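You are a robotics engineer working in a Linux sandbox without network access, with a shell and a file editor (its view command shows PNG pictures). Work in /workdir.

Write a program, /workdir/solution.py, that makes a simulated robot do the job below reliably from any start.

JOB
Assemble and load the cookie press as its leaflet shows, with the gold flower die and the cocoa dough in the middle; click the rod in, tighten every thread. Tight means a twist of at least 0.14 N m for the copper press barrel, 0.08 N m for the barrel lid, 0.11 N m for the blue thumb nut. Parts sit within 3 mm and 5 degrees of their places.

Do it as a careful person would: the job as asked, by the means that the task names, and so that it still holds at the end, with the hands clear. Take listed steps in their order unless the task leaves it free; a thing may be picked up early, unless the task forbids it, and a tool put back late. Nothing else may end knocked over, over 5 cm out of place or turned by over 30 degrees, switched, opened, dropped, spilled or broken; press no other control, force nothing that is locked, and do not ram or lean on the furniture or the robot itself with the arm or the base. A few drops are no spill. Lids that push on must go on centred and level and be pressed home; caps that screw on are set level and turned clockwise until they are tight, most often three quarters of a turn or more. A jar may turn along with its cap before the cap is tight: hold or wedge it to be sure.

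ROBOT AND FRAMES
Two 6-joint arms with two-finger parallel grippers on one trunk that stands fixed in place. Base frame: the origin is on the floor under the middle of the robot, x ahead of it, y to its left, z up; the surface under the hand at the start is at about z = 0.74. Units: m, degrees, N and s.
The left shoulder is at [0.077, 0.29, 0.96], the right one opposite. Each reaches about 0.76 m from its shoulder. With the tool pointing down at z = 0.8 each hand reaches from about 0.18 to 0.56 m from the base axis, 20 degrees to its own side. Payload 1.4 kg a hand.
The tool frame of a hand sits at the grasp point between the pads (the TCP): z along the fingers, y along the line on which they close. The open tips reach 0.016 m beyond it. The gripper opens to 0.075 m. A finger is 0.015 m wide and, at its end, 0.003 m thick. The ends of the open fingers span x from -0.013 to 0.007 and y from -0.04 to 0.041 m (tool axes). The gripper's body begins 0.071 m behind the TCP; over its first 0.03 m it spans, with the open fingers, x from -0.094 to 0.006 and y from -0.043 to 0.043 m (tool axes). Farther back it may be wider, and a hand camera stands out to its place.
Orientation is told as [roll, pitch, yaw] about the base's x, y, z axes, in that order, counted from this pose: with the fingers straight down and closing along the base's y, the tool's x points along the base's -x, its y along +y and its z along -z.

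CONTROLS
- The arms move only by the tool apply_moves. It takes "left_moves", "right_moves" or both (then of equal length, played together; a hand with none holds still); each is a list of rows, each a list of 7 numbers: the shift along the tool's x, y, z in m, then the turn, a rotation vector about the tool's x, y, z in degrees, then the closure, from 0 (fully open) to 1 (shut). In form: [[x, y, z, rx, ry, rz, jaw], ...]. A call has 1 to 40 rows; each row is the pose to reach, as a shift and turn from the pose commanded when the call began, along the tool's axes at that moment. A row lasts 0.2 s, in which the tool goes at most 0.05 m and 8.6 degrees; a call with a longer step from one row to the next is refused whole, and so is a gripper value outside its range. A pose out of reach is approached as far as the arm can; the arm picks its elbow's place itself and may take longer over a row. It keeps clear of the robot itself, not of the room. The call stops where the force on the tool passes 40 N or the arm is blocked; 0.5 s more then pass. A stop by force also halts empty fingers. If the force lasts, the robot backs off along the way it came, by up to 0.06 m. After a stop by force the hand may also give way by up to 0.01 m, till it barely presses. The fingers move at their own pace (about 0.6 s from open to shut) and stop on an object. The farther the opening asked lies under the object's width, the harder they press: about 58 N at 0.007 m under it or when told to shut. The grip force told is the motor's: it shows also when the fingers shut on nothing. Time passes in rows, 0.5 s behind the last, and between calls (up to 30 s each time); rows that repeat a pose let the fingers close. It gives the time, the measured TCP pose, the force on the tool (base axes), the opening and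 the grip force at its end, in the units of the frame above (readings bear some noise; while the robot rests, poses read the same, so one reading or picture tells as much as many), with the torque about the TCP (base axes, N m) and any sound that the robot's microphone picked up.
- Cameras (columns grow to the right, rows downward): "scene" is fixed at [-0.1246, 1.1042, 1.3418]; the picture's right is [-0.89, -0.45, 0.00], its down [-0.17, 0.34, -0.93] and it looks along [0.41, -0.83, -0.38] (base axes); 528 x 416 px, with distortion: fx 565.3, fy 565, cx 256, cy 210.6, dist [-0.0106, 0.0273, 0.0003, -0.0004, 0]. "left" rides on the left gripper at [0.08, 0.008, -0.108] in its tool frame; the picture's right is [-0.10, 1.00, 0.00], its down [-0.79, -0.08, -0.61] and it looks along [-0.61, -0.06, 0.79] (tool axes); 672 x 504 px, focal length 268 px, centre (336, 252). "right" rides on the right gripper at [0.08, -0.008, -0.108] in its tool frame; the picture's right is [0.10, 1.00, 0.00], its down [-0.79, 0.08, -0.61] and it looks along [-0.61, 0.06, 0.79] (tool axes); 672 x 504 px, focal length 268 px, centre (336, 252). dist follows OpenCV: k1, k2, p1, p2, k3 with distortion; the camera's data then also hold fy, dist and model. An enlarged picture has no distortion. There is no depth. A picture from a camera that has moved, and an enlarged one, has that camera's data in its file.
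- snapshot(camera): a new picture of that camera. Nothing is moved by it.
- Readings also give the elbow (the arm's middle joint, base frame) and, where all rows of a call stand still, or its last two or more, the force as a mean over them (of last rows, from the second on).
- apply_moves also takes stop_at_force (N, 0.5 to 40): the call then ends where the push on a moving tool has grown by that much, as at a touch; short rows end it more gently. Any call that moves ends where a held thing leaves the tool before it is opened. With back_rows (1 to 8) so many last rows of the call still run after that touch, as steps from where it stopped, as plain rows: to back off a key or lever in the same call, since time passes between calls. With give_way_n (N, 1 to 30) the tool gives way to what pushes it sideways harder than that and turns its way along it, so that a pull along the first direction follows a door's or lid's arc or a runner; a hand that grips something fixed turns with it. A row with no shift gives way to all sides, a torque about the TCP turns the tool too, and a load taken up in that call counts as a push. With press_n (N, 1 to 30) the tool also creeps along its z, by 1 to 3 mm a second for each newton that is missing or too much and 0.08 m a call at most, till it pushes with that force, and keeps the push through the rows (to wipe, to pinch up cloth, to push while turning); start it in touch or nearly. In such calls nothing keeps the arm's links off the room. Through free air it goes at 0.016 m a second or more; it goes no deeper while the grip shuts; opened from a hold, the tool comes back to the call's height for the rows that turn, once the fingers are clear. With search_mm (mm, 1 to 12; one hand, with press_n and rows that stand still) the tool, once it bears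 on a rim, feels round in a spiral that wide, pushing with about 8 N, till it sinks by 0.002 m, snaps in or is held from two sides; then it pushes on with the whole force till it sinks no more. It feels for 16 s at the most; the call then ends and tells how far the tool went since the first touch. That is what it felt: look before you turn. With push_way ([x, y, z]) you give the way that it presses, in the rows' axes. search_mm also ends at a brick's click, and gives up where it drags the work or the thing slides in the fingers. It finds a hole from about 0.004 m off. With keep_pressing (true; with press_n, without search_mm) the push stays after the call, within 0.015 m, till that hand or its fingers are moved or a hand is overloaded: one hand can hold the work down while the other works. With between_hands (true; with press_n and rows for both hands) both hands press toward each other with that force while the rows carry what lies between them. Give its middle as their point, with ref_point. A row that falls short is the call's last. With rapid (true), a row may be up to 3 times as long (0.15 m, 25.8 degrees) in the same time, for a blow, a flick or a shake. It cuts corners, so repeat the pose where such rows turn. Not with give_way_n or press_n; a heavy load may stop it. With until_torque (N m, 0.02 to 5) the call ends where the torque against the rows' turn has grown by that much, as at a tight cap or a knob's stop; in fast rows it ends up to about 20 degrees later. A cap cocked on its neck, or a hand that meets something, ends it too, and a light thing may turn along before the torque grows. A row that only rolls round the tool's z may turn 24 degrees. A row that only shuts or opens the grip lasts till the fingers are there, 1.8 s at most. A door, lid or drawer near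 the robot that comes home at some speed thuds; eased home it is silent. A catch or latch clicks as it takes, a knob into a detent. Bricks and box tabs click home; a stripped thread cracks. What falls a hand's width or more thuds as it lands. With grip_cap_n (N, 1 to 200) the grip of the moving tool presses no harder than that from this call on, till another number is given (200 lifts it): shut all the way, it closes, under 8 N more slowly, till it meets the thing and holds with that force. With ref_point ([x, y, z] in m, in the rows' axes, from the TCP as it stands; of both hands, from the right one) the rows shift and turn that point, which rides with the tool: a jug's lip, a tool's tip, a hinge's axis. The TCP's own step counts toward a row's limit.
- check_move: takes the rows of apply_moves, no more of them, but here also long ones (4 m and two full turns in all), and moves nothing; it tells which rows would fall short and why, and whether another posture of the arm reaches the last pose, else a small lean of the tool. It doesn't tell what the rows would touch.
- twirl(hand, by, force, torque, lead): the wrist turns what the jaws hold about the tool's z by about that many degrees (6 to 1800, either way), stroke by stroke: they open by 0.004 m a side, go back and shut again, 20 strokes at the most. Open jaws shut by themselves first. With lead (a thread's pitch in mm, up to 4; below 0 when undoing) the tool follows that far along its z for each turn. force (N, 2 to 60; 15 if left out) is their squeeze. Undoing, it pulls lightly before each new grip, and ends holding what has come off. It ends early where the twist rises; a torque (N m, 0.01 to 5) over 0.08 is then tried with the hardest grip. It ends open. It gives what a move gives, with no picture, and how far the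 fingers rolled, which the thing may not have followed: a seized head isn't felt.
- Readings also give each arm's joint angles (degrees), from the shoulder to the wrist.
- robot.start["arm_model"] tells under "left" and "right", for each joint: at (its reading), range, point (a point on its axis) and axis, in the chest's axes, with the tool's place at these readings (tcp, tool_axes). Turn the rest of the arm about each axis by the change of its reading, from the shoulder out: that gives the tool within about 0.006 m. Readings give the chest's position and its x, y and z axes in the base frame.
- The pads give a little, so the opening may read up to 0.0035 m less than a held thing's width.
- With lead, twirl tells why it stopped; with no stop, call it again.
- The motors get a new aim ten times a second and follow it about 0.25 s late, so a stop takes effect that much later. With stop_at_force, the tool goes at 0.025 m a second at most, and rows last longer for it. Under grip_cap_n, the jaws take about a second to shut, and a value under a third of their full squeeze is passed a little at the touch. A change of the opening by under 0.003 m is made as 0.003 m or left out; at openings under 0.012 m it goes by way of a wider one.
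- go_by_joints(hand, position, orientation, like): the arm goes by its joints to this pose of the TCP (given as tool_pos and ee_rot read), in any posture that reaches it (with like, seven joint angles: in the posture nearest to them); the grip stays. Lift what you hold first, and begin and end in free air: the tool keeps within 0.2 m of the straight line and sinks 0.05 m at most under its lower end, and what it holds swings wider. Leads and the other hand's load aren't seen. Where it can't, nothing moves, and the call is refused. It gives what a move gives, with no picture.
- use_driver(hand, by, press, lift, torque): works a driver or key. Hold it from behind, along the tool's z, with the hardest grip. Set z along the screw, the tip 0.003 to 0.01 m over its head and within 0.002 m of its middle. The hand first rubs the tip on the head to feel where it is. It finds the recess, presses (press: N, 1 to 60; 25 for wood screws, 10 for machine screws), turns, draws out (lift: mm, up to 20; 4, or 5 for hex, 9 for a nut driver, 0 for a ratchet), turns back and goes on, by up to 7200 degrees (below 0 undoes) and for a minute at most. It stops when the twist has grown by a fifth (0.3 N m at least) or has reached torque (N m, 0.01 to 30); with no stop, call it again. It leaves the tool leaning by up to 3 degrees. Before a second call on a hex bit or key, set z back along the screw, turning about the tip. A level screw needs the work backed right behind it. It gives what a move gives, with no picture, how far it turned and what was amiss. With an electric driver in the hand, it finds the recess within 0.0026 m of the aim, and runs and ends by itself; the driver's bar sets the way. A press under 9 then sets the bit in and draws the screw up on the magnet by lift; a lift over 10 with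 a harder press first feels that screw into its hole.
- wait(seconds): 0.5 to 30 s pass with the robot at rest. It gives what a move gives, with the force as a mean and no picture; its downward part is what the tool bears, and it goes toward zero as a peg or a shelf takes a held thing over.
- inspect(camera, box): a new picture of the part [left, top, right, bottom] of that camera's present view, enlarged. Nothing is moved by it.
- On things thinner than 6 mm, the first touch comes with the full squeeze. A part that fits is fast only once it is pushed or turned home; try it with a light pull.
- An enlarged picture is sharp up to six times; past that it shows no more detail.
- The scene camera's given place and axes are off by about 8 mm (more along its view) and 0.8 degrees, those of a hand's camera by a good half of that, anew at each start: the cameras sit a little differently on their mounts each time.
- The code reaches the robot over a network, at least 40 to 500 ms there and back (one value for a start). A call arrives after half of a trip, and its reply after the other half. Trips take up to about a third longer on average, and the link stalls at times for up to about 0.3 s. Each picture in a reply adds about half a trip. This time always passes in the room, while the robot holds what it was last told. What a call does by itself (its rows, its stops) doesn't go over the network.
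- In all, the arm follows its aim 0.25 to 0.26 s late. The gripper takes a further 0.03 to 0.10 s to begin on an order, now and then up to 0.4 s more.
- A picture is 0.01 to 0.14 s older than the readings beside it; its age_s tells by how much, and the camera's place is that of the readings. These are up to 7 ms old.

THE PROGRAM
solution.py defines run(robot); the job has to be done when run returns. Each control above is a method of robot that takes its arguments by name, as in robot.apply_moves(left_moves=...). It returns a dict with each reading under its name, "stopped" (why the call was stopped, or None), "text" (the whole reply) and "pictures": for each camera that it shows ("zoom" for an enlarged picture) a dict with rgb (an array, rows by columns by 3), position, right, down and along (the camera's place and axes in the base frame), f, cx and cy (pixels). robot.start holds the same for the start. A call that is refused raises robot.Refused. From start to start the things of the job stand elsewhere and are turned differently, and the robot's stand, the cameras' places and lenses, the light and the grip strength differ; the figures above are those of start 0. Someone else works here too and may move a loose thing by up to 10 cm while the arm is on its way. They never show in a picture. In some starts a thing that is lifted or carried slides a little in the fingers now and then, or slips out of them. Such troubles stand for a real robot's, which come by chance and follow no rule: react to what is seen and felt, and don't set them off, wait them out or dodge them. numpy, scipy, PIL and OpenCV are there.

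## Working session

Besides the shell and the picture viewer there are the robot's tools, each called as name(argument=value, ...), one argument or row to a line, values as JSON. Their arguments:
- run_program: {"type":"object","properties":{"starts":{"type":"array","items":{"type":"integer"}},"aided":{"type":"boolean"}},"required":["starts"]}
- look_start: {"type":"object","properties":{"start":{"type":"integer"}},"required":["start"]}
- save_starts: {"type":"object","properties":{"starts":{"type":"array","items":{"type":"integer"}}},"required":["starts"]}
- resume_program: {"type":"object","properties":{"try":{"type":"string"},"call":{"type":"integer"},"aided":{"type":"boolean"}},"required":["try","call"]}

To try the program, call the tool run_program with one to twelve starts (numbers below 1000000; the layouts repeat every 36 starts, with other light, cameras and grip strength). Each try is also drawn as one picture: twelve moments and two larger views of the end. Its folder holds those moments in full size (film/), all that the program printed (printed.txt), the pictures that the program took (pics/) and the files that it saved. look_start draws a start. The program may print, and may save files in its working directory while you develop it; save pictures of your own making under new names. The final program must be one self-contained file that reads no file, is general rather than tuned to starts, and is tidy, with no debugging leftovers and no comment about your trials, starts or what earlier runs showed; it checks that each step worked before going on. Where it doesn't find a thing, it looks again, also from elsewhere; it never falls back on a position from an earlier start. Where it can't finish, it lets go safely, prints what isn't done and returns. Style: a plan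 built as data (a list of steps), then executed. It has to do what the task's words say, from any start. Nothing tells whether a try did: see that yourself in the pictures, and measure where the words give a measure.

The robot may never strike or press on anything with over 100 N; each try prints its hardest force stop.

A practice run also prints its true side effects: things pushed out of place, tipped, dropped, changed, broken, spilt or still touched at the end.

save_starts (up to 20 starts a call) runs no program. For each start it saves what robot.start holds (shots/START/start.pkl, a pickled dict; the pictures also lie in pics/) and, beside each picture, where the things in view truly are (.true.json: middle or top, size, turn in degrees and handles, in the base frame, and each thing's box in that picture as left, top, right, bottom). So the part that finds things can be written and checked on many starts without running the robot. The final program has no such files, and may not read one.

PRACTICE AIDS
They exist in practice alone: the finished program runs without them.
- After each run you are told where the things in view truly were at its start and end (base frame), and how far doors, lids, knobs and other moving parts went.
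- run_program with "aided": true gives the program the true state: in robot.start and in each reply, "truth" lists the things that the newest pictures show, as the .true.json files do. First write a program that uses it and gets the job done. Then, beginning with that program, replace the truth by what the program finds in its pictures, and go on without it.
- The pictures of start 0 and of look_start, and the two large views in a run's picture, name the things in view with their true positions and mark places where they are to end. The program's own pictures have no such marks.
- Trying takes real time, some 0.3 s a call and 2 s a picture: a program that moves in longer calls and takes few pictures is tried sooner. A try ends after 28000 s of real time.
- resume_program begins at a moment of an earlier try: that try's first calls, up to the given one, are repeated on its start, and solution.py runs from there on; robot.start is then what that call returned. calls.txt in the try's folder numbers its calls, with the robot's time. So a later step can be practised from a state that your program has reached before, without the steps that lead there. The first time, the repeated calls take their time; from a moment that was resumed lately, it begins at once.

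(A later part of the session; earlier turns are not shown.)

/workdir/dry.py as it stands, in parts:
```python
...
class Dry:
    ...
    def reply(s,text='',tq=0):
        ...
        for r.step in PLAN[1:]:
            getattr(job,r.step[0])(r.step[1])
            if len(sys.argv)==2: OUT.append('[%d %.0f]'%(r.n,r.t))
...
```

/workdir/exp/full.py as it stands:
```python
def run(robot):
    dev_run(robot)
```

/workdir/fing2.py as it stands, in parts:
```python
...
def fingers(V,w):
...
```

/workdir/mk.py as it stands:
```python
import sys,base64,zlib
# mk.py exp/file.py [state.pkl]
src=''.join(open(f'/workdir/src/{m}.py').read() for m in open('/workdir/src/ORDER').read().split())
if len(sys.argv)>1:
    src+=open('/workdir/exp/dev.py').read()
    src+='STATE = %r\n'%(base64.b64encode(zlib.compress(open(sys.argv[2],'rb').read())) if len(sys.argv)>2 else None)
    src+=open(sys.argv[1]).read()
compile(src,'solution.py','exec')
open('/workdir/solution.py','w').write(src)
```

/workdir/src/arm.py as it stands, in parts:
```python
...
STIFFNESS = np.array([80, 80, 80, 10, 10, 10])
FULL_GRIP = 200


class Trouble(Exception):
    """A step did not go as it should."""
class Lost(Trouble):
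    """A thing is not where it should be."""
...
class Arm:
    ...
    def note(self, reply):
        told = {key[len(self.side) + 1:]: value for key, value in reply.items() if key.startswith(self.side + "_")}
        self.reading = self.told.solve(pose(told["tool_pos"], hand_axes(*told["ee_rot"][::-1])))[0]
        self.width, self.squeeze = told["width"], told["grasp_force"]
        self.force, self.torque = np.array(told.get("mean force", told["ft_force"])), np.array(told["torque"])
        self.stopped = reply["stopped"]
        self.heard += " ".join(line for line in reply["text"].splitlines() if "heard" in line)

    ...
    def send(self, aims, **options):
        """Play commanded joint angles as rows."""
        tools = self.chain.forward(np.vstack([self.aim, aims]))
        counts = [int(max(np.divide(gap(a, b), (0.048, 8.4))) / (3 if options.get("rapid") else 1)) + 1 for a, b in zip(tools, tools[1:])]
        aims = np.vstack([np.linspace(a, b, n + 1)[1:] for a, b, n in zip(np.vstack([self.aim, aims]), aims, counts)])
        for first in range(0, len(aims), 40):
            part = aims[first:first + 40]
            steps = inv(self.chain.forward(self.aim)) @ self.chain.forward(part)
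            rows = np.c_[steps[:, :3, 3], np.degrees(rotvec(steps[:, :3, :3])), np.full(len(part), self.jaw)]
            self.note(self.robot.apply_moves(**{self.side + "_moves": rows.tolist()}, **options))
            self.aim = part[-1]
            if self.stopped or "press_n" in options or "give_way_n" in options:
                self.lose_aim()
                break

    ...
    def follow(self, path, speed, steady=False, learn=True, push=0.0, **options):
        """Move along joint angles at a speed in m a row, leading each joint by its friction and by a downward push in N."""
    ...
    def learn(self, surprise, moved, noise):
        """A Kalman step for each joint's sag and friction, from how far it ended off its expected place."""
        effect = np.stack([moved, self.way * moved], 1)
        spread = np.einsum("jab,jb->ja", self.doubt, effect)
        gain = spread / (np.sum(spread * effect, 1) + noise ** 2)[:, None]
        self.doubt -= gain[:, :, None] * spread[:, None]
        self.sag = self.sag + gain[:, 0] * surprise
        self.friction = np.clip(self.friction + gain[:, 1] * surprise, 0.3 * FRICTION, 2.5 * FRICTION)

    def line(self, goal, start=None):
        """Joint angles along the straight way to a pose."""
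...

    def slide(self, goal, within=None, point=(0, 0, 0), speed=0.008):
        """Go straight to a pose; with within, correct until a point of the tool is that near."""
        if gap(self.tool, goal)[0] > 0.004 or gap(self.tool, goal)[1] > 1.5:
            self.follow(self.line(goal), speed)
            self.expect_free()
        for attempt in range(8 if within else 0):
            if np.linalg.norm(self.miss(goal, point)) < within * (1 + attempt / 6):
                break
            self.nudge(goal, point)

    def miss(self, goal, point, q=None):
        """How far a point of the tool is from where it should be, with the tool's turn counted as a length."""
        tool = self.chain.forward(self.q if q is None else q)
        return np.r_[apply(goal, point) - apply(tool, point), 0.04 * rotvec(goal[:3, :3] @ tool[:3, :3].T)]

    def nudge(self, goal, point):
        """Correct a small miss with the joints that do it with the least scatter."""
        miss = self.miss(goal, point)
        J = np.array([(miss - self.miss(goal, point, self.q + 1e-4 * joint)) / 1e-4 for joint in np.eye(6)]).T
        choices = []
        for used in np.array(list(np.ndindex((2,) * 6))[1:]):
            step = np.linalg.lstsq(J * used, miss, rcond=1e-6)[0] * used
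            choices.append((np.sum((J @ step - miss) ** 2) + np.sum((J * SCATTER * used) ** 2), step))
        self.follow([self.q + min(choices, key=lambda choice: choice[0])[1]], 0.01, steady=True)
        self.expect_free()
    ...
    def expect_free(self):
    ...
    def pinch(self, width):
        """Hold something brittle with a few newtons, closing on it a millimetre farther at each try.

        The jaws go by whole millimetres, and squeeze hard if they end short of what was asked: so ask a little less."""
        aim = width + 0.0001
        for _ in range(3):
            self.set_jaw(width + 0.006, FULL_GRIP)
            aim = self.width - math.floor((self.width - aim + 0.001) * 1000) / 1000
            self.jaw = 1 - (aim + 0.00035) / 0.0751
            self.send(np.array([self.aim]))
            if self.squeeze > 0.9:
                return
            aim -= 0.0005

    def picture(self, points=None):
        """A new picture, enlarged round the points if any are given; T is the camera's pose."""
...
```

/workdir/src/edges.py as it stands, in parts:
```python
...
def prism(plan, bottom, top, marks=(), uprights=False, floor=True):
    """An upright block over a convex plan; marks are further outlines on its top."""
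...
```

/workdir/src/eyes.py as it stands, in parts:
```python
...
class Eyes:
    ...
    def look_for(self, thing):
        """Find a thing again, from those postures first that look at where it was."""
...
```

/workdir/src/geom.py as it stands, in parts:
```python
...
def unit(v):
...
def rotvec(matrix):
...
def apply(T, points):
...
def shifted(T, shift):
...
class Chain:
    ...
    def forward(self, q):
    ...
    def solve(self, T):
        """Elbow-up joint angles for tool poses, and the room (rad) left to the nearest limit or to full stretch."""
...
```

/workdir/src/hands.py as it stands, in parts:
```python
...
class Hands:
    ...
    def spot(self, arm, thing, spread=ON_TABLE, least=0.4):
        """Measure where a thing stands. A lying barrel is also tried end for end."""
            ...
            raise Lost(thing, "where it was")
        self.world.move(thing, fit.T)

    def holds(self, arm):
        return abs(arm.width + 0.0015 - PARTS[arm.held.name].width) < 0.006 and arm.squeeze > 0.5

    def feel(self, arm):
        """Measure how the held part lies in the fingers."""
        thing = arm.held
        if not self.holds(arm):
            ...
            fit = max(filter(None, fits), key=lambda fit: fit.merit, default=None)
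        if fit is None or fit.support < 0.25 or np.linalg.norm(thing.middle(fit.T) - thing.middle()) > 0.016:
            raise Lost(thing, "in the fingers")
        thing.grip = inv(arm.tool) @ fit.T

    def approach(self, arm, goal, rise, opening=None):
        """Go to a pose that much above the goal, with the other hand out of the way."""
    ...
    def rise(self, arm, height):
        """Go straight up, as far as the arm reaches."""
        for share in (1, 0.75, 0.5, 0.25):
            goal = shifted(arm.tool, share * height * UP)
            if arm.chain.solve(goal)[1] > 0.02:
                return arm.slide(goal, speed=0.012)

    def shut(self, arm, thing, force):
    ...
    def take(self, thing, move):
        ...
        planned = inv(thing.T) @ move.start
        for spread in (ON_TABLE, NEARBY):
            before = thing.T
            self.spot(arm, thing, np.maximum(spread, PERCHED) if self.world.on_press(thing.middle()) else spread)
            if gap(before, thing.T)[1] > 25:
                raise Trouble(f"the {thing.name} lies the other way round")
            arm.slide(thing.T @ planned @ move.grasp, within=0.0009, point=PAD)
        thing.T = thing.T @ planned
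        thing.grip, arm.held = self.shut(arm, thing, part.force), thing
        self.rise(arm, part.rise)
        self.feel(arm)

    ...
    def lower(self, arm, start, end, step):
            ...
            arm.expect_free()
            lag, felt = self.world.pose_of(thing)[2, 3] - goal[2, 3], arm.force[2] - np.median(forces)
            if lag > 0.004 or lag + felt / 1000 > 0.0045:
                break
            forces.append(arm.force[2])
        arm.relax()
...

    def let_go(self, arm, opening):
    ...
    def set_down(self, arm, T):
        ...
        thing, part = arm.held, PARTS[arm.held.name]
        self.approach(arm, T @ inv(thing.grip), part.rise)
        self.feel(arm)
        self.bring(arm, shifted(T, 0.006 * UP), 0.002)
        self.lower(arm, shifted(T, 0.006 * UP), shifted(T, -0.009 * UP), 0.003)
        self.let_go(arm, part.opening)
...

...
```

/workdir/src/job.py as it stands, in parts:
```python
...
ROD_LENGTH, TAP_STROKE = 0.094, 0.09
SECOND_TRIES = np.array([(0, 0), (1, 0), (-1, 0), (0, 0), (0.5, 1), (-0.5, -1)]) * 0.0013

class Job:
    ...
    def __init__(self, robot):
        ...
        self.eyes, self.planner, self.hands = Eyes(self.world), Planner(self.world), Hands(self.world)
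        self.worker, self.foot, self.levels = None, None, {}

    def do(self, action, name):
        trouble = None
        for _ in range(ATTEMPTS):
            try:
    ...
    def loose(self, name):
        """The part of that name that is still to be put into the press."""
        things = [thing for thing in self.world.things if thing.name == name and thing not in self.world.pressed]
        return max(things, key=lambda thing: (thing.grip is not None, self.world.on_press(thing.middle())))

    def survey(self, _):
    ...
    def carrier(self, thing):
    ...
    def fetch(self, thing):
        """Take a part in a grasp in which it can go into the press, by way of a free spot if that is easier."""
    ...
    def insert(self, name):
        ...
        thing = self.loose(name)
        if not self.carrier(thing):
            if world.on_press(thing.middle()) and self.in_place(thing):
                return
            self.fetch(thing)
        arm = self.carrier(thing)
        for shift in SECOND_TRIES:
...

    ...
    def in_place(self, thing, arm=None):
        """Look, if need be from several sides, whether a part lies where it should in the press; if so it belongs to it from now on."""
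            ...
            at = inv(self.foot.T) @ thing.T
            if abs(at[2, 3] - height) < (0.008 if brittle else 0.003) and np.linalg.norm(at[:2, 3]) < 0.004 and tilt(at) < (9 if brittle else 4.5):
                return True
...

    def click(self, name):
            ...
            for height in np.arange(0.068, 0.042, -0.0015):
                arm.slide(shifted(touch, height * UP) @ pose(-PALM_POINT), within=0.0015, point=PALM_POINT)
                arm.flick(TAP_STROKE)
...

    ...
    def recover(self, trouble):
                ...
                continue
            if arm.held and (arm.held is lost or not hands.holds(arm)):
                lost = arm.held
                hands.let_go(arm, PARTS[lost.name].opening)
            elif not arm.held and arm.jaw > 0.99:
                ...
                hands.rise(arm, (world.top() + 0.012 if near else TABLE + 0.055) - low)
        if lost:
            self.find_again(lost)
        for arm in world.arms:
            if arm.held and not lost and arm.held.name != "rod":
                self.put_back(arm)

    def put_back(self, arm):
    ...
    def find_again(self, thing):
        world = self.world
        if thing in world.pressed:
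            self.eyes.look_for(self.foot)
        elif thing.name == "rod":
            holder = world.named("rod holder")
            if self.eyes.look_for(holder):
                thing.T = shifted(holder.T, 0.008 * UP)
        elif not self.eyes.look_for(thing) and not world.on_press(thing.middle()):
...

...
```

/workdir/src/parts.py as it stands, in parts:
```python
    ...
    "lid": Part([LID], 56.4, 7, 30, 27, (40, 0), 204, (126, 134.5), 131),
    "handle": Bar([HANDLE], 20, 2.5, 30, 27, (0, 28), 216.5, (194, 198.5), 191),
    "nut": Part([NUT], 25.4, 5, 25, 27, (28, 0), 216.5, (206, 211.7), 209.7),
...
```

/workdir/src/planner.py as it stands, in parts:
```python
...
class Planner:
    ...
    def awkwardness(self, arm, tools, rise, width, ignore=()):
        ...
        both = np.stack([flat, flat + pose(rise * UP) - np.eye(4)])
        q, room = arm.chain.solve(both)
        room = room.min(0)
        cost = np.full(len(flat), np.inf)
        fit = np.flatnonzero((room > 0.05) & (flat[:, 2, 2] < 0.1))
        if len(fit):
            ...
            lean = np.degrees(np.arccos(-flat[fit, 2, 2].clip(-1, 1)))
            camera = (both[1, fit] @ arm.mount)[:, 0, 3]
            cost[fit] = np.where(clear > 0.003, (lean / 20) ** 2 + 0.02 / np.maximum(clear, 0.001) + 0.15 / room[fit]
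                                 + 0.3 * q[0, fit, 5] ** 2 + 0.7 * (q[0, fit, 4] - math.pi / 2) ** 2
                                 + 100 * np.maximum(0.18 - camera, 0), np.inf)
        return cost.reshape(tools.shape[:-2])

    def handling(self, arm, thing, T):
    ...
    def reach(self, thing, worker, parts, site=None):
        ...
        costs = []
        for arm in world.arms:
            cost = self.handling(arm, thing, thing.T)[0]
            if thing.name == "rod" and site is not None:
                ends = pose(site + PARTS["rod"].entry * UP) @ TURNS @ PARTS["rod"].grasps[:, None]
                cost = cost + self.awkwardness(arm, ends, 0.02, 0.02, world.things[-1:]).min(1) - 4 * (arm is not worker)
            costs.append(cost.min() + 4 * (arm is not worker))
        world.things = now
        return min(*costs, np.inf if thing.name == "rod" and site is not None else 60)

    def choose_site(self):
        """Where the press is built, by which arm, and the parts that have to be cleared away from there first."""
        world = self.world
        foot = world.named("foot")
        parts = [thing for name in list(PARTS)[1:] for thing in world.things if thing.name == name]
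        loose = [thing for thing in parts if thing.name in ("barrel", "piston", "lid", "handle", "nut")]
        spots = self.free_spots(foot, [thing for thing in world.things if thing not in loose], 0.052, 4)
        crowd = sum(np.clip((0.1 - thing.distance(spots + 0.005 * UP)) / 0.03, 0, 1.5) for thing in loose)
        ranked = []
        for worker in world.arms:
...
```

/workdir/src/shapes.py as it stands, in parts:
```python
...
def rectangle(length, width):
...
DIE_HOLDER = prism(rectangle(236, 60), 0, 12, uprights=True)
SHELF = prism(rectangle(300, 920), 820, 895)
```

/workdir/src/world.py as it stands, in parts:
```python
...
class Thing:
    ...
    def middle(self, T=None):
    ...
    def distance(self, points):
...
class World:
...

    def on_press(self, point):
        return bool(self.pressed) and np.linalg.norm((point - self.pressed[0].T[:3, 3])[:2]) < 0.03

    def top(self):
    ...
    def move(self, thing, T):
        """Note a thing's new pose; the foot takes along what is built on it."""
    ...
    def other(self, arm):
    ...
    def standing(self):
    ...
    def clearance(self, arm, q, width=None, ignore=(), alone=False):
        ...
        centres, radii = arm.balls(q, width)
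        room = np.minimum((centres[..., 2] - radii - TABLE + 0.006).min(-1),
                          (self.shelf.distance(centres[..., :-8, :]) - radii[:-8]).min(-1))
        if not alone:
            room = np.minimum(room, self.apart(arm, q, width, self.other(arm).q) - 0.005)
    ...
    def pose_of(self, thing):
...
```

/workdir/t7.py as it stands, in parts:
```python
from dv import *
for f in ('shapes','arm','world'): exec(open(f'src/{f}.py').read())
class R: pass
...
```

```bash
cd /workdir && cp -r src src_067 && python3 - <<'E'
import re
def sub(f,a,b,n=1):
    s=open(f'src/{f}.py').read(); assert s.count(a)==n,(f,a,s.count(a)); open(f'src/{f}.py','w').write(s.replace(a,b))
# arm
sub('arm','''        self.stopped = reply["stopped"]
''','''        self.stopped = reply["stopped"] or ("out of reach" if self.side + " hand out of reach" in reply["text"] else None)
''')
sub('arm','''        tools = self.chain.forward(np.vstack([self.aim, aims]))
        counts = [int(max(np.divide(gap(a, b), (0.048, 8.4))) / (3 if options.get("rapid") else 1)) + 1 for a, b in zip(tools, tools[1:])]
        aims = np.vstack([np.linspace(a, b, n + 1)[1:] for a, b, n in zip(np.vstack([self.aim, aims]), aims, counts)])
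''','''        for _ in range(3):
            tools = self.chain.forward(np.vstack([self.aim, aims]))
            counts = [int(max(np.divide(gap(a, b), ROW)) / (3 if options.get("rapid") else 1)) + 1 for a, b in zip(tools, tools[1:])]
            aims = np.vstack([np.linspace(a, b, n + 1)[1:] for a, b, n in zip(np.vstack([self.aim, aims]), aims, counts)])
''')
sub('arm','FULL_GRIP = 200\n','FULL_GRIP = 200\nROW = 0.048, 8.4\n')
sub('arm','self.sag = self.sag + gain[:, 0] * surprise','self.sag = np.clip(self.sag + gain[:, 0] * surprise, -0.04, 0.04)')
sub('arm','''    def slide(self, goal, within=None, point=(0, 0, 0), speed=0.008):
        """Go straight to a pose; with within, correct until a point of the tool is that near."""
        if gap(self.tool, goal)[0] > 0.004 or gap(self.tool, goal)[1] > 1.5:
            self.follow(self.line(goal), speed)
            self.expect_free()
        for attempt in range(8 if within else 0):
            if np.linalg.norm(self.miss(goal, point)) < within * (1 + attempt / 6):
                break
            self.nudge(goal, point)

    def miss(self, goal, point, q=None):
        """How far a point of the tool is from where it should be, with the tool's turn counted as a length."""
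        tool = self.chain.forward(self.q if q is None else q)
        return np.r_[apply(goal, point) - apply(tool, point), 0.04 * rotvec(goal[:3, :3] @ tool[:3, :3].T)]

    def nudge(self, goal, point):
        """Correct a small miss with the joints that do it with the least scatter."""
        miss = self.miss(goal, point)
        J = np.array([(miss - self.miss(goal, point, self.q + 1e-4 * joint)) / 1e-4 for joint in np.eye(6)]).T
        choices = []
        for used in np.array(list(np.ndindex((2,) * 6))[1:]):
            step = np.linalg.lstsq(J * used, miss, rcond=1e-6)[0] * used
            choices.append((np.sum((J @ step - miss) ** 2) + np.sum((J * SCATTER * used) ** 2), step))
''','''    def slide(self, goal, within=None, point=(0, 0, 0), speed=0.008, rise=0.45):
        """Go straight to a pose; with within, correct until a point of the tool is that near, its height counting by rise."""

        def miss(q):
            tool = self.chain.forward(q)
            return np.r_[(apply(goal, point) - apply(tool, point)) * [1, 1, rise], 0.04 * rotvec(goal[:3, :3] @ tool[:3, :3].T)]

        if gap(self.tool, goal)[0] > 0.004 or gap(self.tool, goal)[1] > 1.5:
            self.follow(self.line(goal), speed)
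            self.expect_free()
        for attempt in range(8 if within else 0):
            if np.linalg.norm(miss(self.q)) < within * (1 + attempt / 6):
                break
            if attempt > 1 and np.linalg.norm(miss(self.q)) > 0.012:
                raise Trouble(f"the {self.side} hand does not get to its place")
            self.nudge(miss)

    def nudge(self, miss):
        """Correct a small miss, a function of the joint angles, with the joints that do it with the least scatter."""
        now = miss(self.q)
        J = np.array([(now - miss(self.q + 1e-4 * joint)) / 1e-4 for joint in np.eye(6)]).T
        choices = []
        for used in np.array(list(np.ndindex((2,) * 6))[1:]):
            step = np.linalg.lstsq(J * used, now, rcond=1e-6)[0] * used
            choices.append((np.sum((J @ step - now) ** 2) + np.sum((J * SCATTER * used) ** 2), step))
''')
# shelf
sub('shapes','SHELF = prism(rectangle(300, 920), 820, 895)','SHELF = prism(rectangle(320, 920), 800, 850)')
sub('world','''        room = np.minimum((centres[..., 2] - radii - TABLE + 0.006).min(-1),
                          (self.shelf.distance(centres[..., :-8, :]) - radii[:-8]).min(-1))
''','''        guard = np.r_[radii[:-9] + 0.02, radii[-9] + 0.002]
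        room = np.minimum((centres[..., 2] - radii - TABLE + 0.006).min(-1), (self.shelf.distance(centres[..., :-8, :]) - guard).min(-1))
''')
sub('parts','Bar([HANDLE], 20, 2.5,','Bar([HANDLE], 20, 4,')
# hands
sub('hands','''        self.world.move(thing, fit.T)

    def holds(self, arm):
        return abs(arm.width + 0.0015 - PARTS[arm.held.name].width) < 0.006 and arm.squeeze > 0.5

    def feel(self, arm):
        """Measure how the held part lies in the fingers."""
''','''        if thing.name == "foot":
            # From afar a picture tells the distance less well than the table's height does.
            sight = fit.T[:3, 3] - picture.T[:3, 3]
            fit.T[:3, 3] += (TABLE - fit.T[2, 3]) * sight / sight[2] / (1 + 0.035 / (sight @ sight))
        self.world.move(thing, fit.T)

    def holds(self, arm):
        return abs(arm.width + 0.0015 - PARTS[arm.held.name].width) < 0.006

    def feel(self, arm):
        """Measure how the held part lies in the fingers. Only a picture can tell whether a brittle one is still there."""
''')
sub('hands','''        if fit is None or fit.support < 0.25 or np.linalg.norm(thing.middle(fit.T) - thing.middle()) > 0.016:
            raise Lost(thing, "in the fingers")
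        thing.grip = inv(arm.tool) @ fit.T
''','''        if fit and fit.support > 0.25 and np.linalg.norm(thing.middle(fit.T) - thing.middle()) < 0.016:
            thing.grip = inv(arm.tool) @ fit.T
        elif PARTS[thing.name].force is None:
            raise Lost(thing, "in the fingers")
''')
sub('hands','''        """Go straight up, as far as the arm reaches."""
        for share in (1, 0.75, 0.5, 0.25):
            goal = shifted(arm.tool, share * height * UP)
            if arm.chain.solve(goal)[1] > 0.02:
                return arm.slide(goal, speed=0.012)
''','''        """Go straight up, or as steeply as the arm's reach allows."""
        inward = unit((arm.base - arm.tool[:3, 3]) * [1, 1, 0])
        goals = np.array([shifted(arm.tool, height * (up * UP + back * inward))
                          for up, back in ((1, 0), (0.8, 0), (1, 0.15), (1, 0.3), (1, -0.3), (1, 0.6), (1, 1), (0.5, 0))])
        arm.slide(goals[np.argmax(np.minimum(arm.chain.solve(goals)[1], 0.015))], speed=0.012)
''')
sub('hands','''        for spread in (ON_TABLE, NEARBY):
            before = thing.T
            self.spot(arm, thing, np.maximum(spread, PERCHED) if self.world.on_press(thing.middle()) else spread)
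            if gap(before, thing.T)[1] > 25:
''','''        for spread in (ON_TABLE, NEARBY):
            before = thing.T
            try:
                self.spot(arm, thing, np.maximum(spread, PERCHED) if self.world.on_press(thing.middle()) else spread)
            except Lost:
                if spread is ON_TABLE:
                    raise
            if gap(before, thing.T)[1] > 25:
''')
sub('hands','''            lag, felt = self.world.pose_of(thing)[2, 3] - goal[2, 3], arm.force[2] - np.median(forces)
            if lag > 0.004 or lag + felt / 1000 > 0.0045:
                break
''','''            height = self.world.pose_of(thing)[2, 3]
            lag, felt = height - goal[2, 3], arm.force[2] - np.median(forces)
            if lag > 0.007 or height < start[2, 3] - 0.002 and (lag > 0.004 or lag + felt / 1000 > 0.0045):
                break
''')
sub('hands','''        self.approach(arm, T @ inv(thing.grip), part.rise)
        self.feel(arm)
''','''        self.approach(arm, T @ inv(thing.grip), part.rise)
        if part.force:
            self.feel(arm)
''')
# planner
sub('planner','''        q, room = arm.chain.solve(both)
        room = room.min(0)
''','''        q, room = arm.chain.solve(both)
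        room = room.min(0)
        sight = np.linspace(PAD, arm.mount[:3, 3], 8)[1:5]
''')
sub('planner','''            camera = (both[1, fit] @ arm.mount)[:, 0, 3]
''','''            camera = (both[1, fit] @ arm.mount)[:, 0, 3]
            farther = both[1, fit]
            farther[:, :2, 3] += 0.01 * unit(farther[:, :2, 3] - arm.base[:2])
            points = np.einsum("kij,nj->kni", flat[fit, :3, :3], sight) + flat[fit, None, :3, 3]
            blind = np.any([other.distance(points).min(1) < 0.003 for other in self.world.standing() if other not in ignore], 0)
''')
sub('planner','''                                 + 100 * np.maximum(0.18 - camera, 0), np.inf)''','''                                 + 100 * np.maximum(0.18 - camera, 0) + 3 * blind + 6 * (arm.chain.solve(farther)[1] < 0.03), np.inf)''')
# job
sub('job','SECOND_TRIES = np.array([(0, 0), (1, 0), (-1, 0), (0, 0), (0.5, 1), (-0.5, -1)]) * 0.0013',
 'SECOND_TRIES = np.array([(0.3, 0), (1.2, 0), (-0.7, 0), (2, 0), (0.6, 0.8), (0.6, -0.8), (-1.5, 0)]) * 0.0013')
sub('job','''        self.worker, self.foot, self.levels = None, None, {}

    def do(self, action, name):
        trouble = None
''','''        self.worker, self.foot, self.part, self.levels = None, None, None, {}

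    def do(self, action, name):
        trouble = self.part = None
''')
sub('job','''        things = [thing for thing in self.world.things if thing.name == name and thing not in self.world.pressed]
        return max(things, key=lambda thing: (thing.grip is not None, self.world.on_press(thing.middle())))
''','''        self.part = self.part or next(thing for thing in self.world.things if thing.name == name and thing not in self.world.pressed)
        return self.part
''')
sub('job','''        if not self.carrier(thing):
            if world.on_press(thing.middle()) and self.in_place(thing):
                return
            self.fetch(thing)
''','''        if thing in world.pressed:
            return
        if not self.carrier(thing):
            self.fetch(thing)
''')
sub('job','(0.008 if brittle else 0.003)','(0.008 if brittle else 0.0045)')
sub('job','within=0.0015, point=PALM_POINT)','within=0.0015, point=PALM_POINT, rise=1)')
sub('job','''            if arm.held and (arm.held is lost or not hands.holds(arm)):
                lost = arm.held
''','''            if arm.held and not hands.holds(arm):
                lost = arm.held
''')
sub('job','''        if lost:
            self.find_again(lost)
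        for arm in world.arms:
            if arm.held and not lost and arm.held.name != "rod":
                self.put_back(arm)
''','''        for arm in world.arms:
            if arm.held is lost is not None:
                self.release_unseen(arm)
            elif arm.held and not lost and arm.held.name != "rod":
                self.put_back(arm)
        if lost:
            self.find_again(lost)

    def release_unseen(self, arm):
        """Open the fingers on a brittle part that no longer shows between them, low over a free spot in case it is still there."""
        thing, last = arm.held, self.world.pose_of(arm.held)
        try:
            self.put_back(arm)
        except Lost:
            thing.T = last
        if arm.held:
            self.hands.let_go(arm, PARTS[thing.name].opening)
''')
sub('job','''            self.eyes.look_for(self.foot)
        elif thing.name == "rod":
''','''            self.eyes.look_for(self.foot)
        elif thing is self.part and world.on_press(thing.middle(), 0.07) and self.in_place(thing):
            return
        elif thing.name == "rod":
''')
sub('world','''    def on_press(self, point):
        return bool(self.pressed) and np.linalg.norm((point - self.pressed[0].T[:3, 3])[:2]) < 0.03
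''','''    def on_press(self, point, within=0.03):
        return bool(self.pressed) and np.linalg.norm((point - self.pressed[0].T[:3, 3])[:2]) < within
''')
E
grep -n "miss(\|nudge" src/*.py exp/dev.py dry.py | head; (python3 dry.py $(seq 0 2 35) > dry_a.out 2>&1 &) ; python3 dry.py $(seq 1 2 35) > dry_b.out 2>&1; sleep 15; sort -n dry_a.out dry_b.out | cut -c1-260
```

```text
src/arm.py:170:        def miss(q):
src/arm.py:178:            if np.linalg.norm(miss(self.q)) < within * (1 + attempt / 6):
src/arm.py:180:            if attempt > 1 and np.linalg.norm(miss(self.q)) > 0.012:
src/arm.py:182:            self.nudge(miss)
src/arm.py:184:    def nudge(self, miss):
src/arm.py:186:        now = miss(self.q)
src/arm.py:187:        J = np.array([(now - miss(self.q + 1e-4 * joint)) / 1e-4 for joint in np.eye(6)]).T
0 5s 30 53 foo:L0/2 l@0.35,0.23 die:L0/3 <30> FAIL ('screw', 'barrel') Trouble('there is no room to turn the barrel') ['screw:276']
1 4s 30 64 foo:L45/13 l@0.37,0.17 die:L0/3 <0> FAIL ('screw', 'barrel') Trouble('there is no room to turn the barrel') ['screw:276']
2 5s 291 373 foo:L0/2 l@0.37,0.23 die:L0/3 <235> FAIL ('screw', 'barrel') ValueError('list.remove(x): x not in list') ['screw:309']
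3 5s 30 55 foo:L0/2 l@0.36,0.14 die:L0/3 <0> FAIL ('screw', 'barrel') Trouble('there is no room to turn the barrel') ['screw:276']
4 5s 30 56 foo:L0/2 l@0.37,0.29 die:L0/3 <10> FAIL ('screw', 'barrel') Trouble('there is no room to turn the barrel') ['screw:276']
5 8s 307 409 foo:R20/7 foo:L0/2 l@0.31,0.35 die:L0/3 <235> FAIL ('screw', 'barrel') ValueError('list.remove(x): x not in list') ['screw:309']
6 4s 30 56 foo:L0/2 l@0.31,0.17 die:L0/3 <0> FAIL ('screw', 'barrel') Trouble('there is no room to turn the barrel') ['screw:276']
7 7s 306 395 bar:L2/6 foo:L10/3 l@0.34,0.19 die:L0/3 <235> FAIL ('screw', 'barrel') ValueError('list.remove(x): x not in list') ['screw:309']
8 5s 45 83 lid:L0/6 foo:L0/2 l@0.36,0.34 die:L0/3 <0> FAIL ('screw', 'barrel') Trouble('there is no room to turn the barrel') ['screw:276']
9 6s 420 509 foo:L0/2 l@0.34,0.18 die:L0/3 <50> FAIL ('screw', 'barrel') ValueError('list.remove(x): x not in list') ['screw:309']
10 6s 306 407 bar:L2/6 foo:L27/6 l@0.35,0.30 die:L0/3 <235> FAIL ('screw', 'barrel') ValueError('list.remove(x): x not in list') ['screw:309']
11 5s 30 54 foo:L0/2 l@0.32,0.16 die:L0/3 <0> FAIL ('screw', 'barrel') Trouble('there is no room to turn the barrel') ['screw:276']
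12 5s 30 56 foo:L0/2 l@0.36,0.24 die:L0/3 <0> FAIL ('screw', 'barrel') Trouble('there is no room to turn the barrel') ['screw:276']
13 4s 30 58 foo:L0/2 l@0.34,0.34 die:L0/3 <0> FAIL ('screw', 'barrel') Trouble('there is no room to turn the barrel') ['screw:276']
14 5s 291 367 foo:L0/2 l@0.34,0.16 die:L0/3 <235> FAIL ('screw', 'barrel') ValueError('list.remove(x): x not in list') ['screw:309']
15 5s 291 373 foo:L20/4 l@0.31,0.17 die:L0/3 <235> FAIL ('screw', 'barrel') ValueError('list.remove(x): x not in list') ['screw:309']
16 4s 30 57 foo:L0/2 l@0.35,0.18 die:L0/3 <0> FAIL ('screw', 'barrel') Trouble('there is no room to turn the barrel') ['screw:276']
17 5s 291 374 foo:L10/4 l@0.31,0.35 die:L0/3 <235> FAIL ('screw', 'barrel') ValueError('list.remove(x): x not in list') ['screw:309']
18 4s 45 91 nut:L0/7 foo:L27/6 l@0.41,0.24 die:L0/5 <0> FAIL ('screw', 'barrel') Trouble('there is no room to turn the barrel') ['screw:276']
19 4s 30 59 foo:L0/3 l@0.36,0.34 die:L0/3 <0> FAIL ('screw', 'barrel') Trouble('there is no room to turn the barrel') ['screw:276']
20 5s 30 55 foo:L0/2 l@0.36,0.23 die:L0/3 <0> FAIL ('screw', 'barrel') Trouble('there is no room to turn the barrel') ['screw:276']
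21 6s 321 418 bar:L2/6 nut:L0/7 foo:L20/4 l@0.36,0.23 die:L0/3 <235> FAIL ('screw', 'barrel') ValueError('list.remove(x): x not in list') ['screw:309']
22 6s 387 474 foo:L0/2 l@0.37,0.24 die:L0/3 <55> FAIL ('screw', 'barrel') ValueError('list.remove(x): x not in list') ['screw:309']
23 5s 291 363 foo:L0/2 l@0.36,0.31 die:L0/3 <235> FAIL ('screw', 'barrel') ValueError('list.remove(x): x not in list') ['screw:309']
24 5s 291 367 foo:L0/2 l@0.35,0.34 die:L0/3 <235> FAIL ('screw', 'barrel') ValueError('list.remove(x): x not in list') ['screw:309']
25 5s 45 86 lid:L0/6 foo:L10/3 l@0.37,0.25 die:L0/3 <0> FAIL ('screw', 'barrel') Trouble('there is no room to turn the barrel') ['screw:276']
26 4s 30 55 foo:L0/2 l@0.40,0.28 die:L0/3 <0> FAIL ('screw', 'barrel') Trouble('there is no room to turn the barrel') ['screw:276']
27 5s 45 79 pis:L0/5 foo:L0/2 l@0.36,0.26 die:L0/3 <0> FAIL ('screw', 'barrel') Trouble('there is no room to turn the barrel') ['screw:276']
28 5s 30 62 foo:L10/4 l@0.32,0.24 die:L0/3 <0> FAIL ('screw', 'barrel') Trouble('there is no room to turn the barrel') ['screw:276']
29 5s 45 81 lid:L0/6 foo:L0/2 l@0.36,0.25 die:L0/3 <0> FAIL ('screw', 'barrel') Trouble('there is no room to turn the barrel') ['screw:276']
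30 5s 30 56 foo:L0/2 l@0.37,0.28 die:L0/3 <0> FAIL ('screw', 'barrel') Trouble('there is no room to turn the barrel') ['screw:276']
31 5s 45 80 lid:L0/6 foo:L0/2 l@0.36,0.30 die:L0/3 <0> FAIL ('screw', 'barrel') Trouble('there is no room to turn the barrel') ['screw:276']
32 5s 45 78 nut:L0/7 foo:L0/2 l@0.36,0.30 die:L0/3 <0> FAIL ('screw', 'barrel') Trouble('there is no room to turn the barrel') ['screw:276']
33 5s 323 401 foo:L0/2 l@0.37,0.22 die:L0/3 <70> FAIL ('screw', 'barrel') ValueError('list.remove(x): x not in list') ['screw:309']
34 4s 45 84 pis:L0/5 foo:L10/3 l@0.41,0.24 die:L0/3 <0> FAIL ('screw', 'barrel') Trouble('there is no room to turn the barrel') ['screw:276']
35 6s 339 432 lid:L0/6 foo:L10/5 l@0.35,0.20 die:L0/3 <105> FAIL ('screw', 'barrel') ValueError('list.remove(x): x not in list') ['screw:309']
```

```bash
cd /workdir && sed -i 's/            getattr(job,r.step\[0\])(r.step\[1\])/            job.part=None; getattr(job,r.step[0])(r.step[1])/' dry.py && grep -n "job.part" dry.py && (python3 dry.py $(seq 0 2 35) > dry_a.out 2>&1 &) ; cd /workdir; python3 dry.py $(seq 1 2 35) > dry_b.out 2>&1; sleep 20; sort -n dry_a.out dry_b.out | cut -c1-230
```

```text
60:            job.part=None; getattr(job,r.step[0])(r.step[1])
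0 11s 858 1223 foo:L0/2 l@0.35,0.23 die:L0/3 bar:L38/14 <235> hon:L0/4 coc:L0/3 hon:L10/4 pis:L0/2 rod:L27/5 lid:L20/4 <245> han:L0/4 nut:L10/3 <235> <235> <145> 
1 12s 922 1362 foo:L45/13 l@0.37,0.17 die:L0/3 bar:L35/22 bar:L39/15 <235> hon:R0/6 hon:L0/2 coc:L20/5 hon:R0/6 hon:L0/2 pis:L10/2 rod:R34/8 lid:L10/3 <245> han:L10/4 nut:L10/3 <135> <135> 
2 13s 895 1314 foo:L0/2 l@0.37,0.23 die:L0/3 bar:L9/19 bar:L48/14 <235> hon:L27/7 coc:L10/4 hon:L27/7 pis:L40/9 pis:L0/2 rod:L40/10 lid:L20/5 <245> han:R40/12 han:L10/3 nut:L10/3 <150> <140> <160> 
3 12s 889 1294 foo:L0/2 l@0.36,0.14 die:L0/3 bar:L38/13 <235> hon:L27/7 coc:L10/4 hon:R27/7 pis:L0/2 rod:R34/8 lid:L10/3 <245> han:R45/16 han:L10/4 nut:L10/3 <130> <130> 
4 14s 870 1262 foo:L0/2 l@0.37,0.29 die:L0/3 bar:L48/13 <235> hon:L10/4 coc:L0/3 hon:L10/4 pis:L10/2 rod:L34/7 lid:L10/3 <245> han:R27/10 han:L10/3 nut:L10/3 <125> <145> <150> 
5 15s 895 1314 foo:R20/7 foo:L0/2 l@0.31,0.35 die:L0/3 bar:L38/13 <245> hon:L27/7 coc:L10/4 hon:L27/7 pis:L0/2 rod:L20/4 lid:L10/4 <255> han:L34/10 han:L0/3 nut:R10/9 nut:L0/3 <150> <140> <155> 
6 14s 889 1288 foo:L0/2 l@0.31,0.17 die:L0/3 bar:L39/13 <235> hon:L20/5 coc:L10/4 hon:L27/7 pis:L0/2 rod:R27/6 lid:L10/3 <255> han:R27/11 han:L10/3 nut:L10/3 <130> <130> 
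7 14s 899 1309 bar:L2/6 foo:L10/3 l@0.34,0.19 die:L0/3 bar:L49/14 <235> hon:L20/6 coc:L10/4 hon:L20/5 pis:L10/2 rod:R34/8 lid:L10/3 <245> han:R20/9 han:L10/3 nut:L10/3 <135> <135> 
8 11s 894 1333 lid:L0/6 foo:L0/2 l@0.36,0.34 die:L0/3 bar:L19/18 bar:L49/13 <235> hon:L10/4 coc:L0/3 hon:L0/5 pis:L0/2 rod:L34/7 lid:L10/3 <245> han:L20/5 nut:R0/8 nut:L10/3 <135> <150> <160> 
9 15s 921 1355 foo:L0/2 l@0.34,0.18 die:L0/3 bar:L21/20 bar:R49/15 <235> hon:L10/4 coc:L0/3 hon:L0/4 pis:L34/8 pis:L0/2 rod:R34/8 lid:L20/4 <245> han:R20/9 han:L10/3 nut:L0/3 <135> <135> 
10 12s 884 1294 bar:L2/6 foo:L27/6 l@0.35,0.30 die:L0/3 bar:L49/13 <235> hon:L10/4 coc:L0/3 hon:L20/5 pis:L0/2 rod:L40/10 lid:L10/3 <245> han:R20/9 han:L10/3 nut:L10/3 <130> <145> <150> 
11 12s 893 1276 foo:L0/2 l@0.32,0.16 die:L0/3 bar:L48/13 <235> hon:L20/5 coc:L10/4 hon:L20/5 pis:L0/2 rod:R27/5 lid:L20/4 <245> han:R10/9 han:L10/3 nut:L10/3 <130> <125> 
12 11s 873 1261 foo:L0/2 l@0.36,0.24 die:L0/3 bar:L50/15 <235> hon:L0/5 coc:L10/3 hon:L20/5 pis:L0/2 rod:L27/5 lid:L10/3 <245> han:L10/4 nut:L34/10 nut:L10/3 <235> <235> <150> 
13 11s 861 1242 foo:L0/2 l@0.34,0.34 die:L0/3 bar:L48/13 <235> hon:L10/4 coc:L0/3 hon:L10/4 pis:L10/2 rod:L34/7 lid:L0/3 <255> han:R10/9 han:L0/3 nut:L10/3 <135> <150> <160> 
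14 12s 895 1328 foo:L0/2 l@0.34,0.16 die:L0/3 bar:R38/15 <235> hon:R27/7 coc:L0/5 hon:L27/7 pis:L0/2 rod:R27/6 lid:L10/3 <245> han:R0/8 han:L10/3 nut:L10/3 <130> <130> 
15 11s 887 1274 foo:L20/4 l@0.31,0.17 die:L0/3 bar:L48/13 <235> hon:L20/5 coc:L10/4 hon:L20/5 pis:L0/2 rod:R27/6 lid:L10/3 <255> han:R10/8 han:L10/3 nut:L10/3 <130> <130> 
16 9s 863 1220 foo:L0/2 l@0.35,0.18 die:L0/3 bar:L38/14 <235> hon:L10/4 coc:L0/3 hon:L0/3 pis:L0/2 rod:L27/6 lid:L10/3 <245> han:L0/7 nut:L10/3 <235> <140> 
17 11s 880 1285 foo:L10/4 l@0.31,0.35 die:L0/3 bar:L2/19 bar:L49/13 <245> hon:L10/4 coc:L0/3 hon:L10/4 pis:L0/2 rod:L27/6 lid:L0/3 <255> han:R45/12 han:L0/3 nut:L10/3 <150> <140> <155> 
18 12s 914 1385 nut:L0/7 foo:L27/6 l@0.41,0.24 die:L0/5 bar:L38/14 <235> hon:R10/7 hon:L0/2 coc:L20/5 hon:R0/7 hon:L0/2 pis:L0/3 rod:R50/14 lid:L10/3 <245> han:L45/13 han:L10/3 nut:L10/3 <145> <165> <170> 
19 11s 902 1329 foo:L0/3 l@0.36,0.34 die:L0/3 bar:L48/13 <235> hon:R0/6 hon:L0/2 coc:L20/5 hon:R0/6 hon:L0/2 pis:L0/2 rod:L40/10 lid:L10/3 <245> han:R20/9 han:L10/3 nut:L20/5 <135> <150> <155> 
20 12s 867 1257 foo:L0/2 l@0.36,0.23 die:L0/3 bar:L38/13 <235> hon:L10/4 coc:L0/3 hon:L10/3 pis:L0/2 rod:L27/5 lid:L10/3 <245> han:R20/9 han:L10/3 nut:L10/6 <150> <140> <155> 
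21 14s 935 1372 bar:L2/6 nut:L0/7 foo:L20/4 l@0.36,0.23 die:L0/3 bar:L49/13 <235> hon:R10/7 hon:L0/2 coc:L20/5 hon:R0/6 hon:L0/2 pis:L0/2 rod:L50/14 lid:L10/3 <245> han:R34/11 han:L10/3 nut:L10/3 <150> <140> <155> 
22 13s 880 1290 foo:L0/2 l@0.37,0.24 die:L0/3 bar:L2/18 bar:L49/13 <235> hon:L10/4 coc:L0/3 hon:L10/4 pis:L0/2 rod:L0/2 lid:L10/3 <245> han:R20/9 han:L10/3 nut:L10/3 <155> <145> <160> 
23 12s 892 1310 foo:L0/2 l@0.36,0.31 die:L0/3 bar:L2/18 bar:L49/13 <235> hon:L0/3 coc:L0/3 hon:L0/3 pis:L0/2 rod:L0/3 lid:L34/9 lid:L10/3 <245> han:R40/11 han:L10/3 nut:L10/3 <130> <145> <155> 
24 12s 890 1291 foo:L0/2 l@0.35,0.34 die:L0/3 bar:L9/17 bar:L48/13 <235> hon:L10/4 coc:L0/3 hon:L0/3 pis:L27/7 pis:L0/2 rod:L20/4 lid:L0/3 <245> han:L34/10 han:L10/3 nut:L10/3 <130> <235> <160> 
25 13s 880 1278 lid:L0/6 foo:L10/3 l@0.37,0.25 die:L0/3 bar:L48/14 <235> hon:L20/6 coc:L10/4 hon:L20/5 pis:L0/2 rod:L34/8 lid:L10/3 <245> han:R27/10 han:L10/3 nut:L10/3 <155> <145> <160> 
26 13s 885 1298 foo:L0/2 l@0.40,0.28 die:L0/3 bar:L35/22 bar:L38/15 <235> hon:L20/4 coc:L10/2 hon:L20/4 pis:L10/2 rod:L40/10 lid:L27/6 <245> han:R34/10 han:L10/3 nut:L10/3 <125> <140> <145> 
27 13s 889 1284 pis:L0/5 foo:L0/2 l@0.36,0.26 die:L0/3 bar:L48/13 <235> hon:L10/3 coc:L0/3 hon:L0/3 pis:L0/2 rod:L0/3 lid:L10/3 <245> han:R27/10 han:L10/3 nut:L10/3 <120> <140> <145> 
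28 11s 847 1201 foo:L10/4 l@0.32,0.24 die:L0/3 bar:L38/13 <245> hon:L10/4 coc:L0/3 hon:L10/4 pis:L0/2 rod:L27/5 lid:L10/3 <255> han:L0/3 nut:L0/3 <245> <245> <155> 
29 12s 880 1271 lid:L0/6 foo:L0/2 l@0.36,0.25 die:L0/3 bar:L48/13 <235> hon:L10/3 coc:L0/3 hon:L10/3 pis:L0/2 rod:L27/5 lid:L10/3 <245> han:L10/4 nut:R0/8 nut:L10/3 <155> <145> <160> 
30 15s 873 1263 foo:L0/2 l@0.37,0.28 die:L0/3 bar:L48/14 <235> hon:L10/4 coc:L0/3 hon:L10/3 pis:L0/2 rod:L10/3 lid:L0/3 <245> han:R0/8 han:L10/3 nut:L10/3 <125> <140> <145> 
31 13s 898 1309 lid:L0/6 foo:L0/2 l@0.36,0.30 die:L0/3 bar:L48/13 <235> hon:L10/4 coc:L0/3 hon:L10/3 pis:L34/8 pis:L0/2 rod:L40/10 lid:L10/3 <245> han:R34/10 han:L10/4 nut:L10/3 <130> <145> <150> 
32 11s 867 1234 nut:L0/7 foo:L0/2 l@0.36,0.30 die:L0/3 bar:L38/14 <235> hon:L10/4 coc:L0/3 hon:L10/4 pis:L0/2 rod:L27/5 lid:L10/3 <245> han:L27/7 nut:L10/3 <125> <235> <150> 
33 15s 880 1296 foo:L0/2 l@0.37,0.22 die:L0/3 bar:L2/18 bar:L48/13 <235> hon:L10/4 coc:L0/3 hon:L10/4 pis:L0/2 rod:L0/3 lid:L10/3 <245> han:R0/9 han:L10/3 nut:L10/3 <150> <140> <155> 
34 14s 910 1369 pis:L0/5 foo:L10/3 l@0.41,0.24 die:L0/3 bar:L48/14 <235> hon:R10/7 hon:L0/2 coc:L0/5 hon:L27/7 pis:L0/2 rod:R50/15 lid:L34/9 lid:L10/3 <245> han:R10/9 han:L10/3 nut:L10/3 <150> <165> <170> 
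35 12s 893 1286 lid:L0/6 foo:L10/5 l@0.35,0.20 die:L0/3 bar:L11/20 bar:L39/15 <235> hon:L10/3 coc:L0/3 hon:L10/4 pis:L10/2 rod:L0/2 lid:L10/3 <245> han:L20/7 nut:L10/3 <235> <235> <140> 
```

```bash
cd /workdir
python3 mk.py exp/full.py && wc -l solution.py && df -h /workdir | tail -1
```

```text
2220 solution.py
/dev/vda        252G  3.0G   79G   4% /
```

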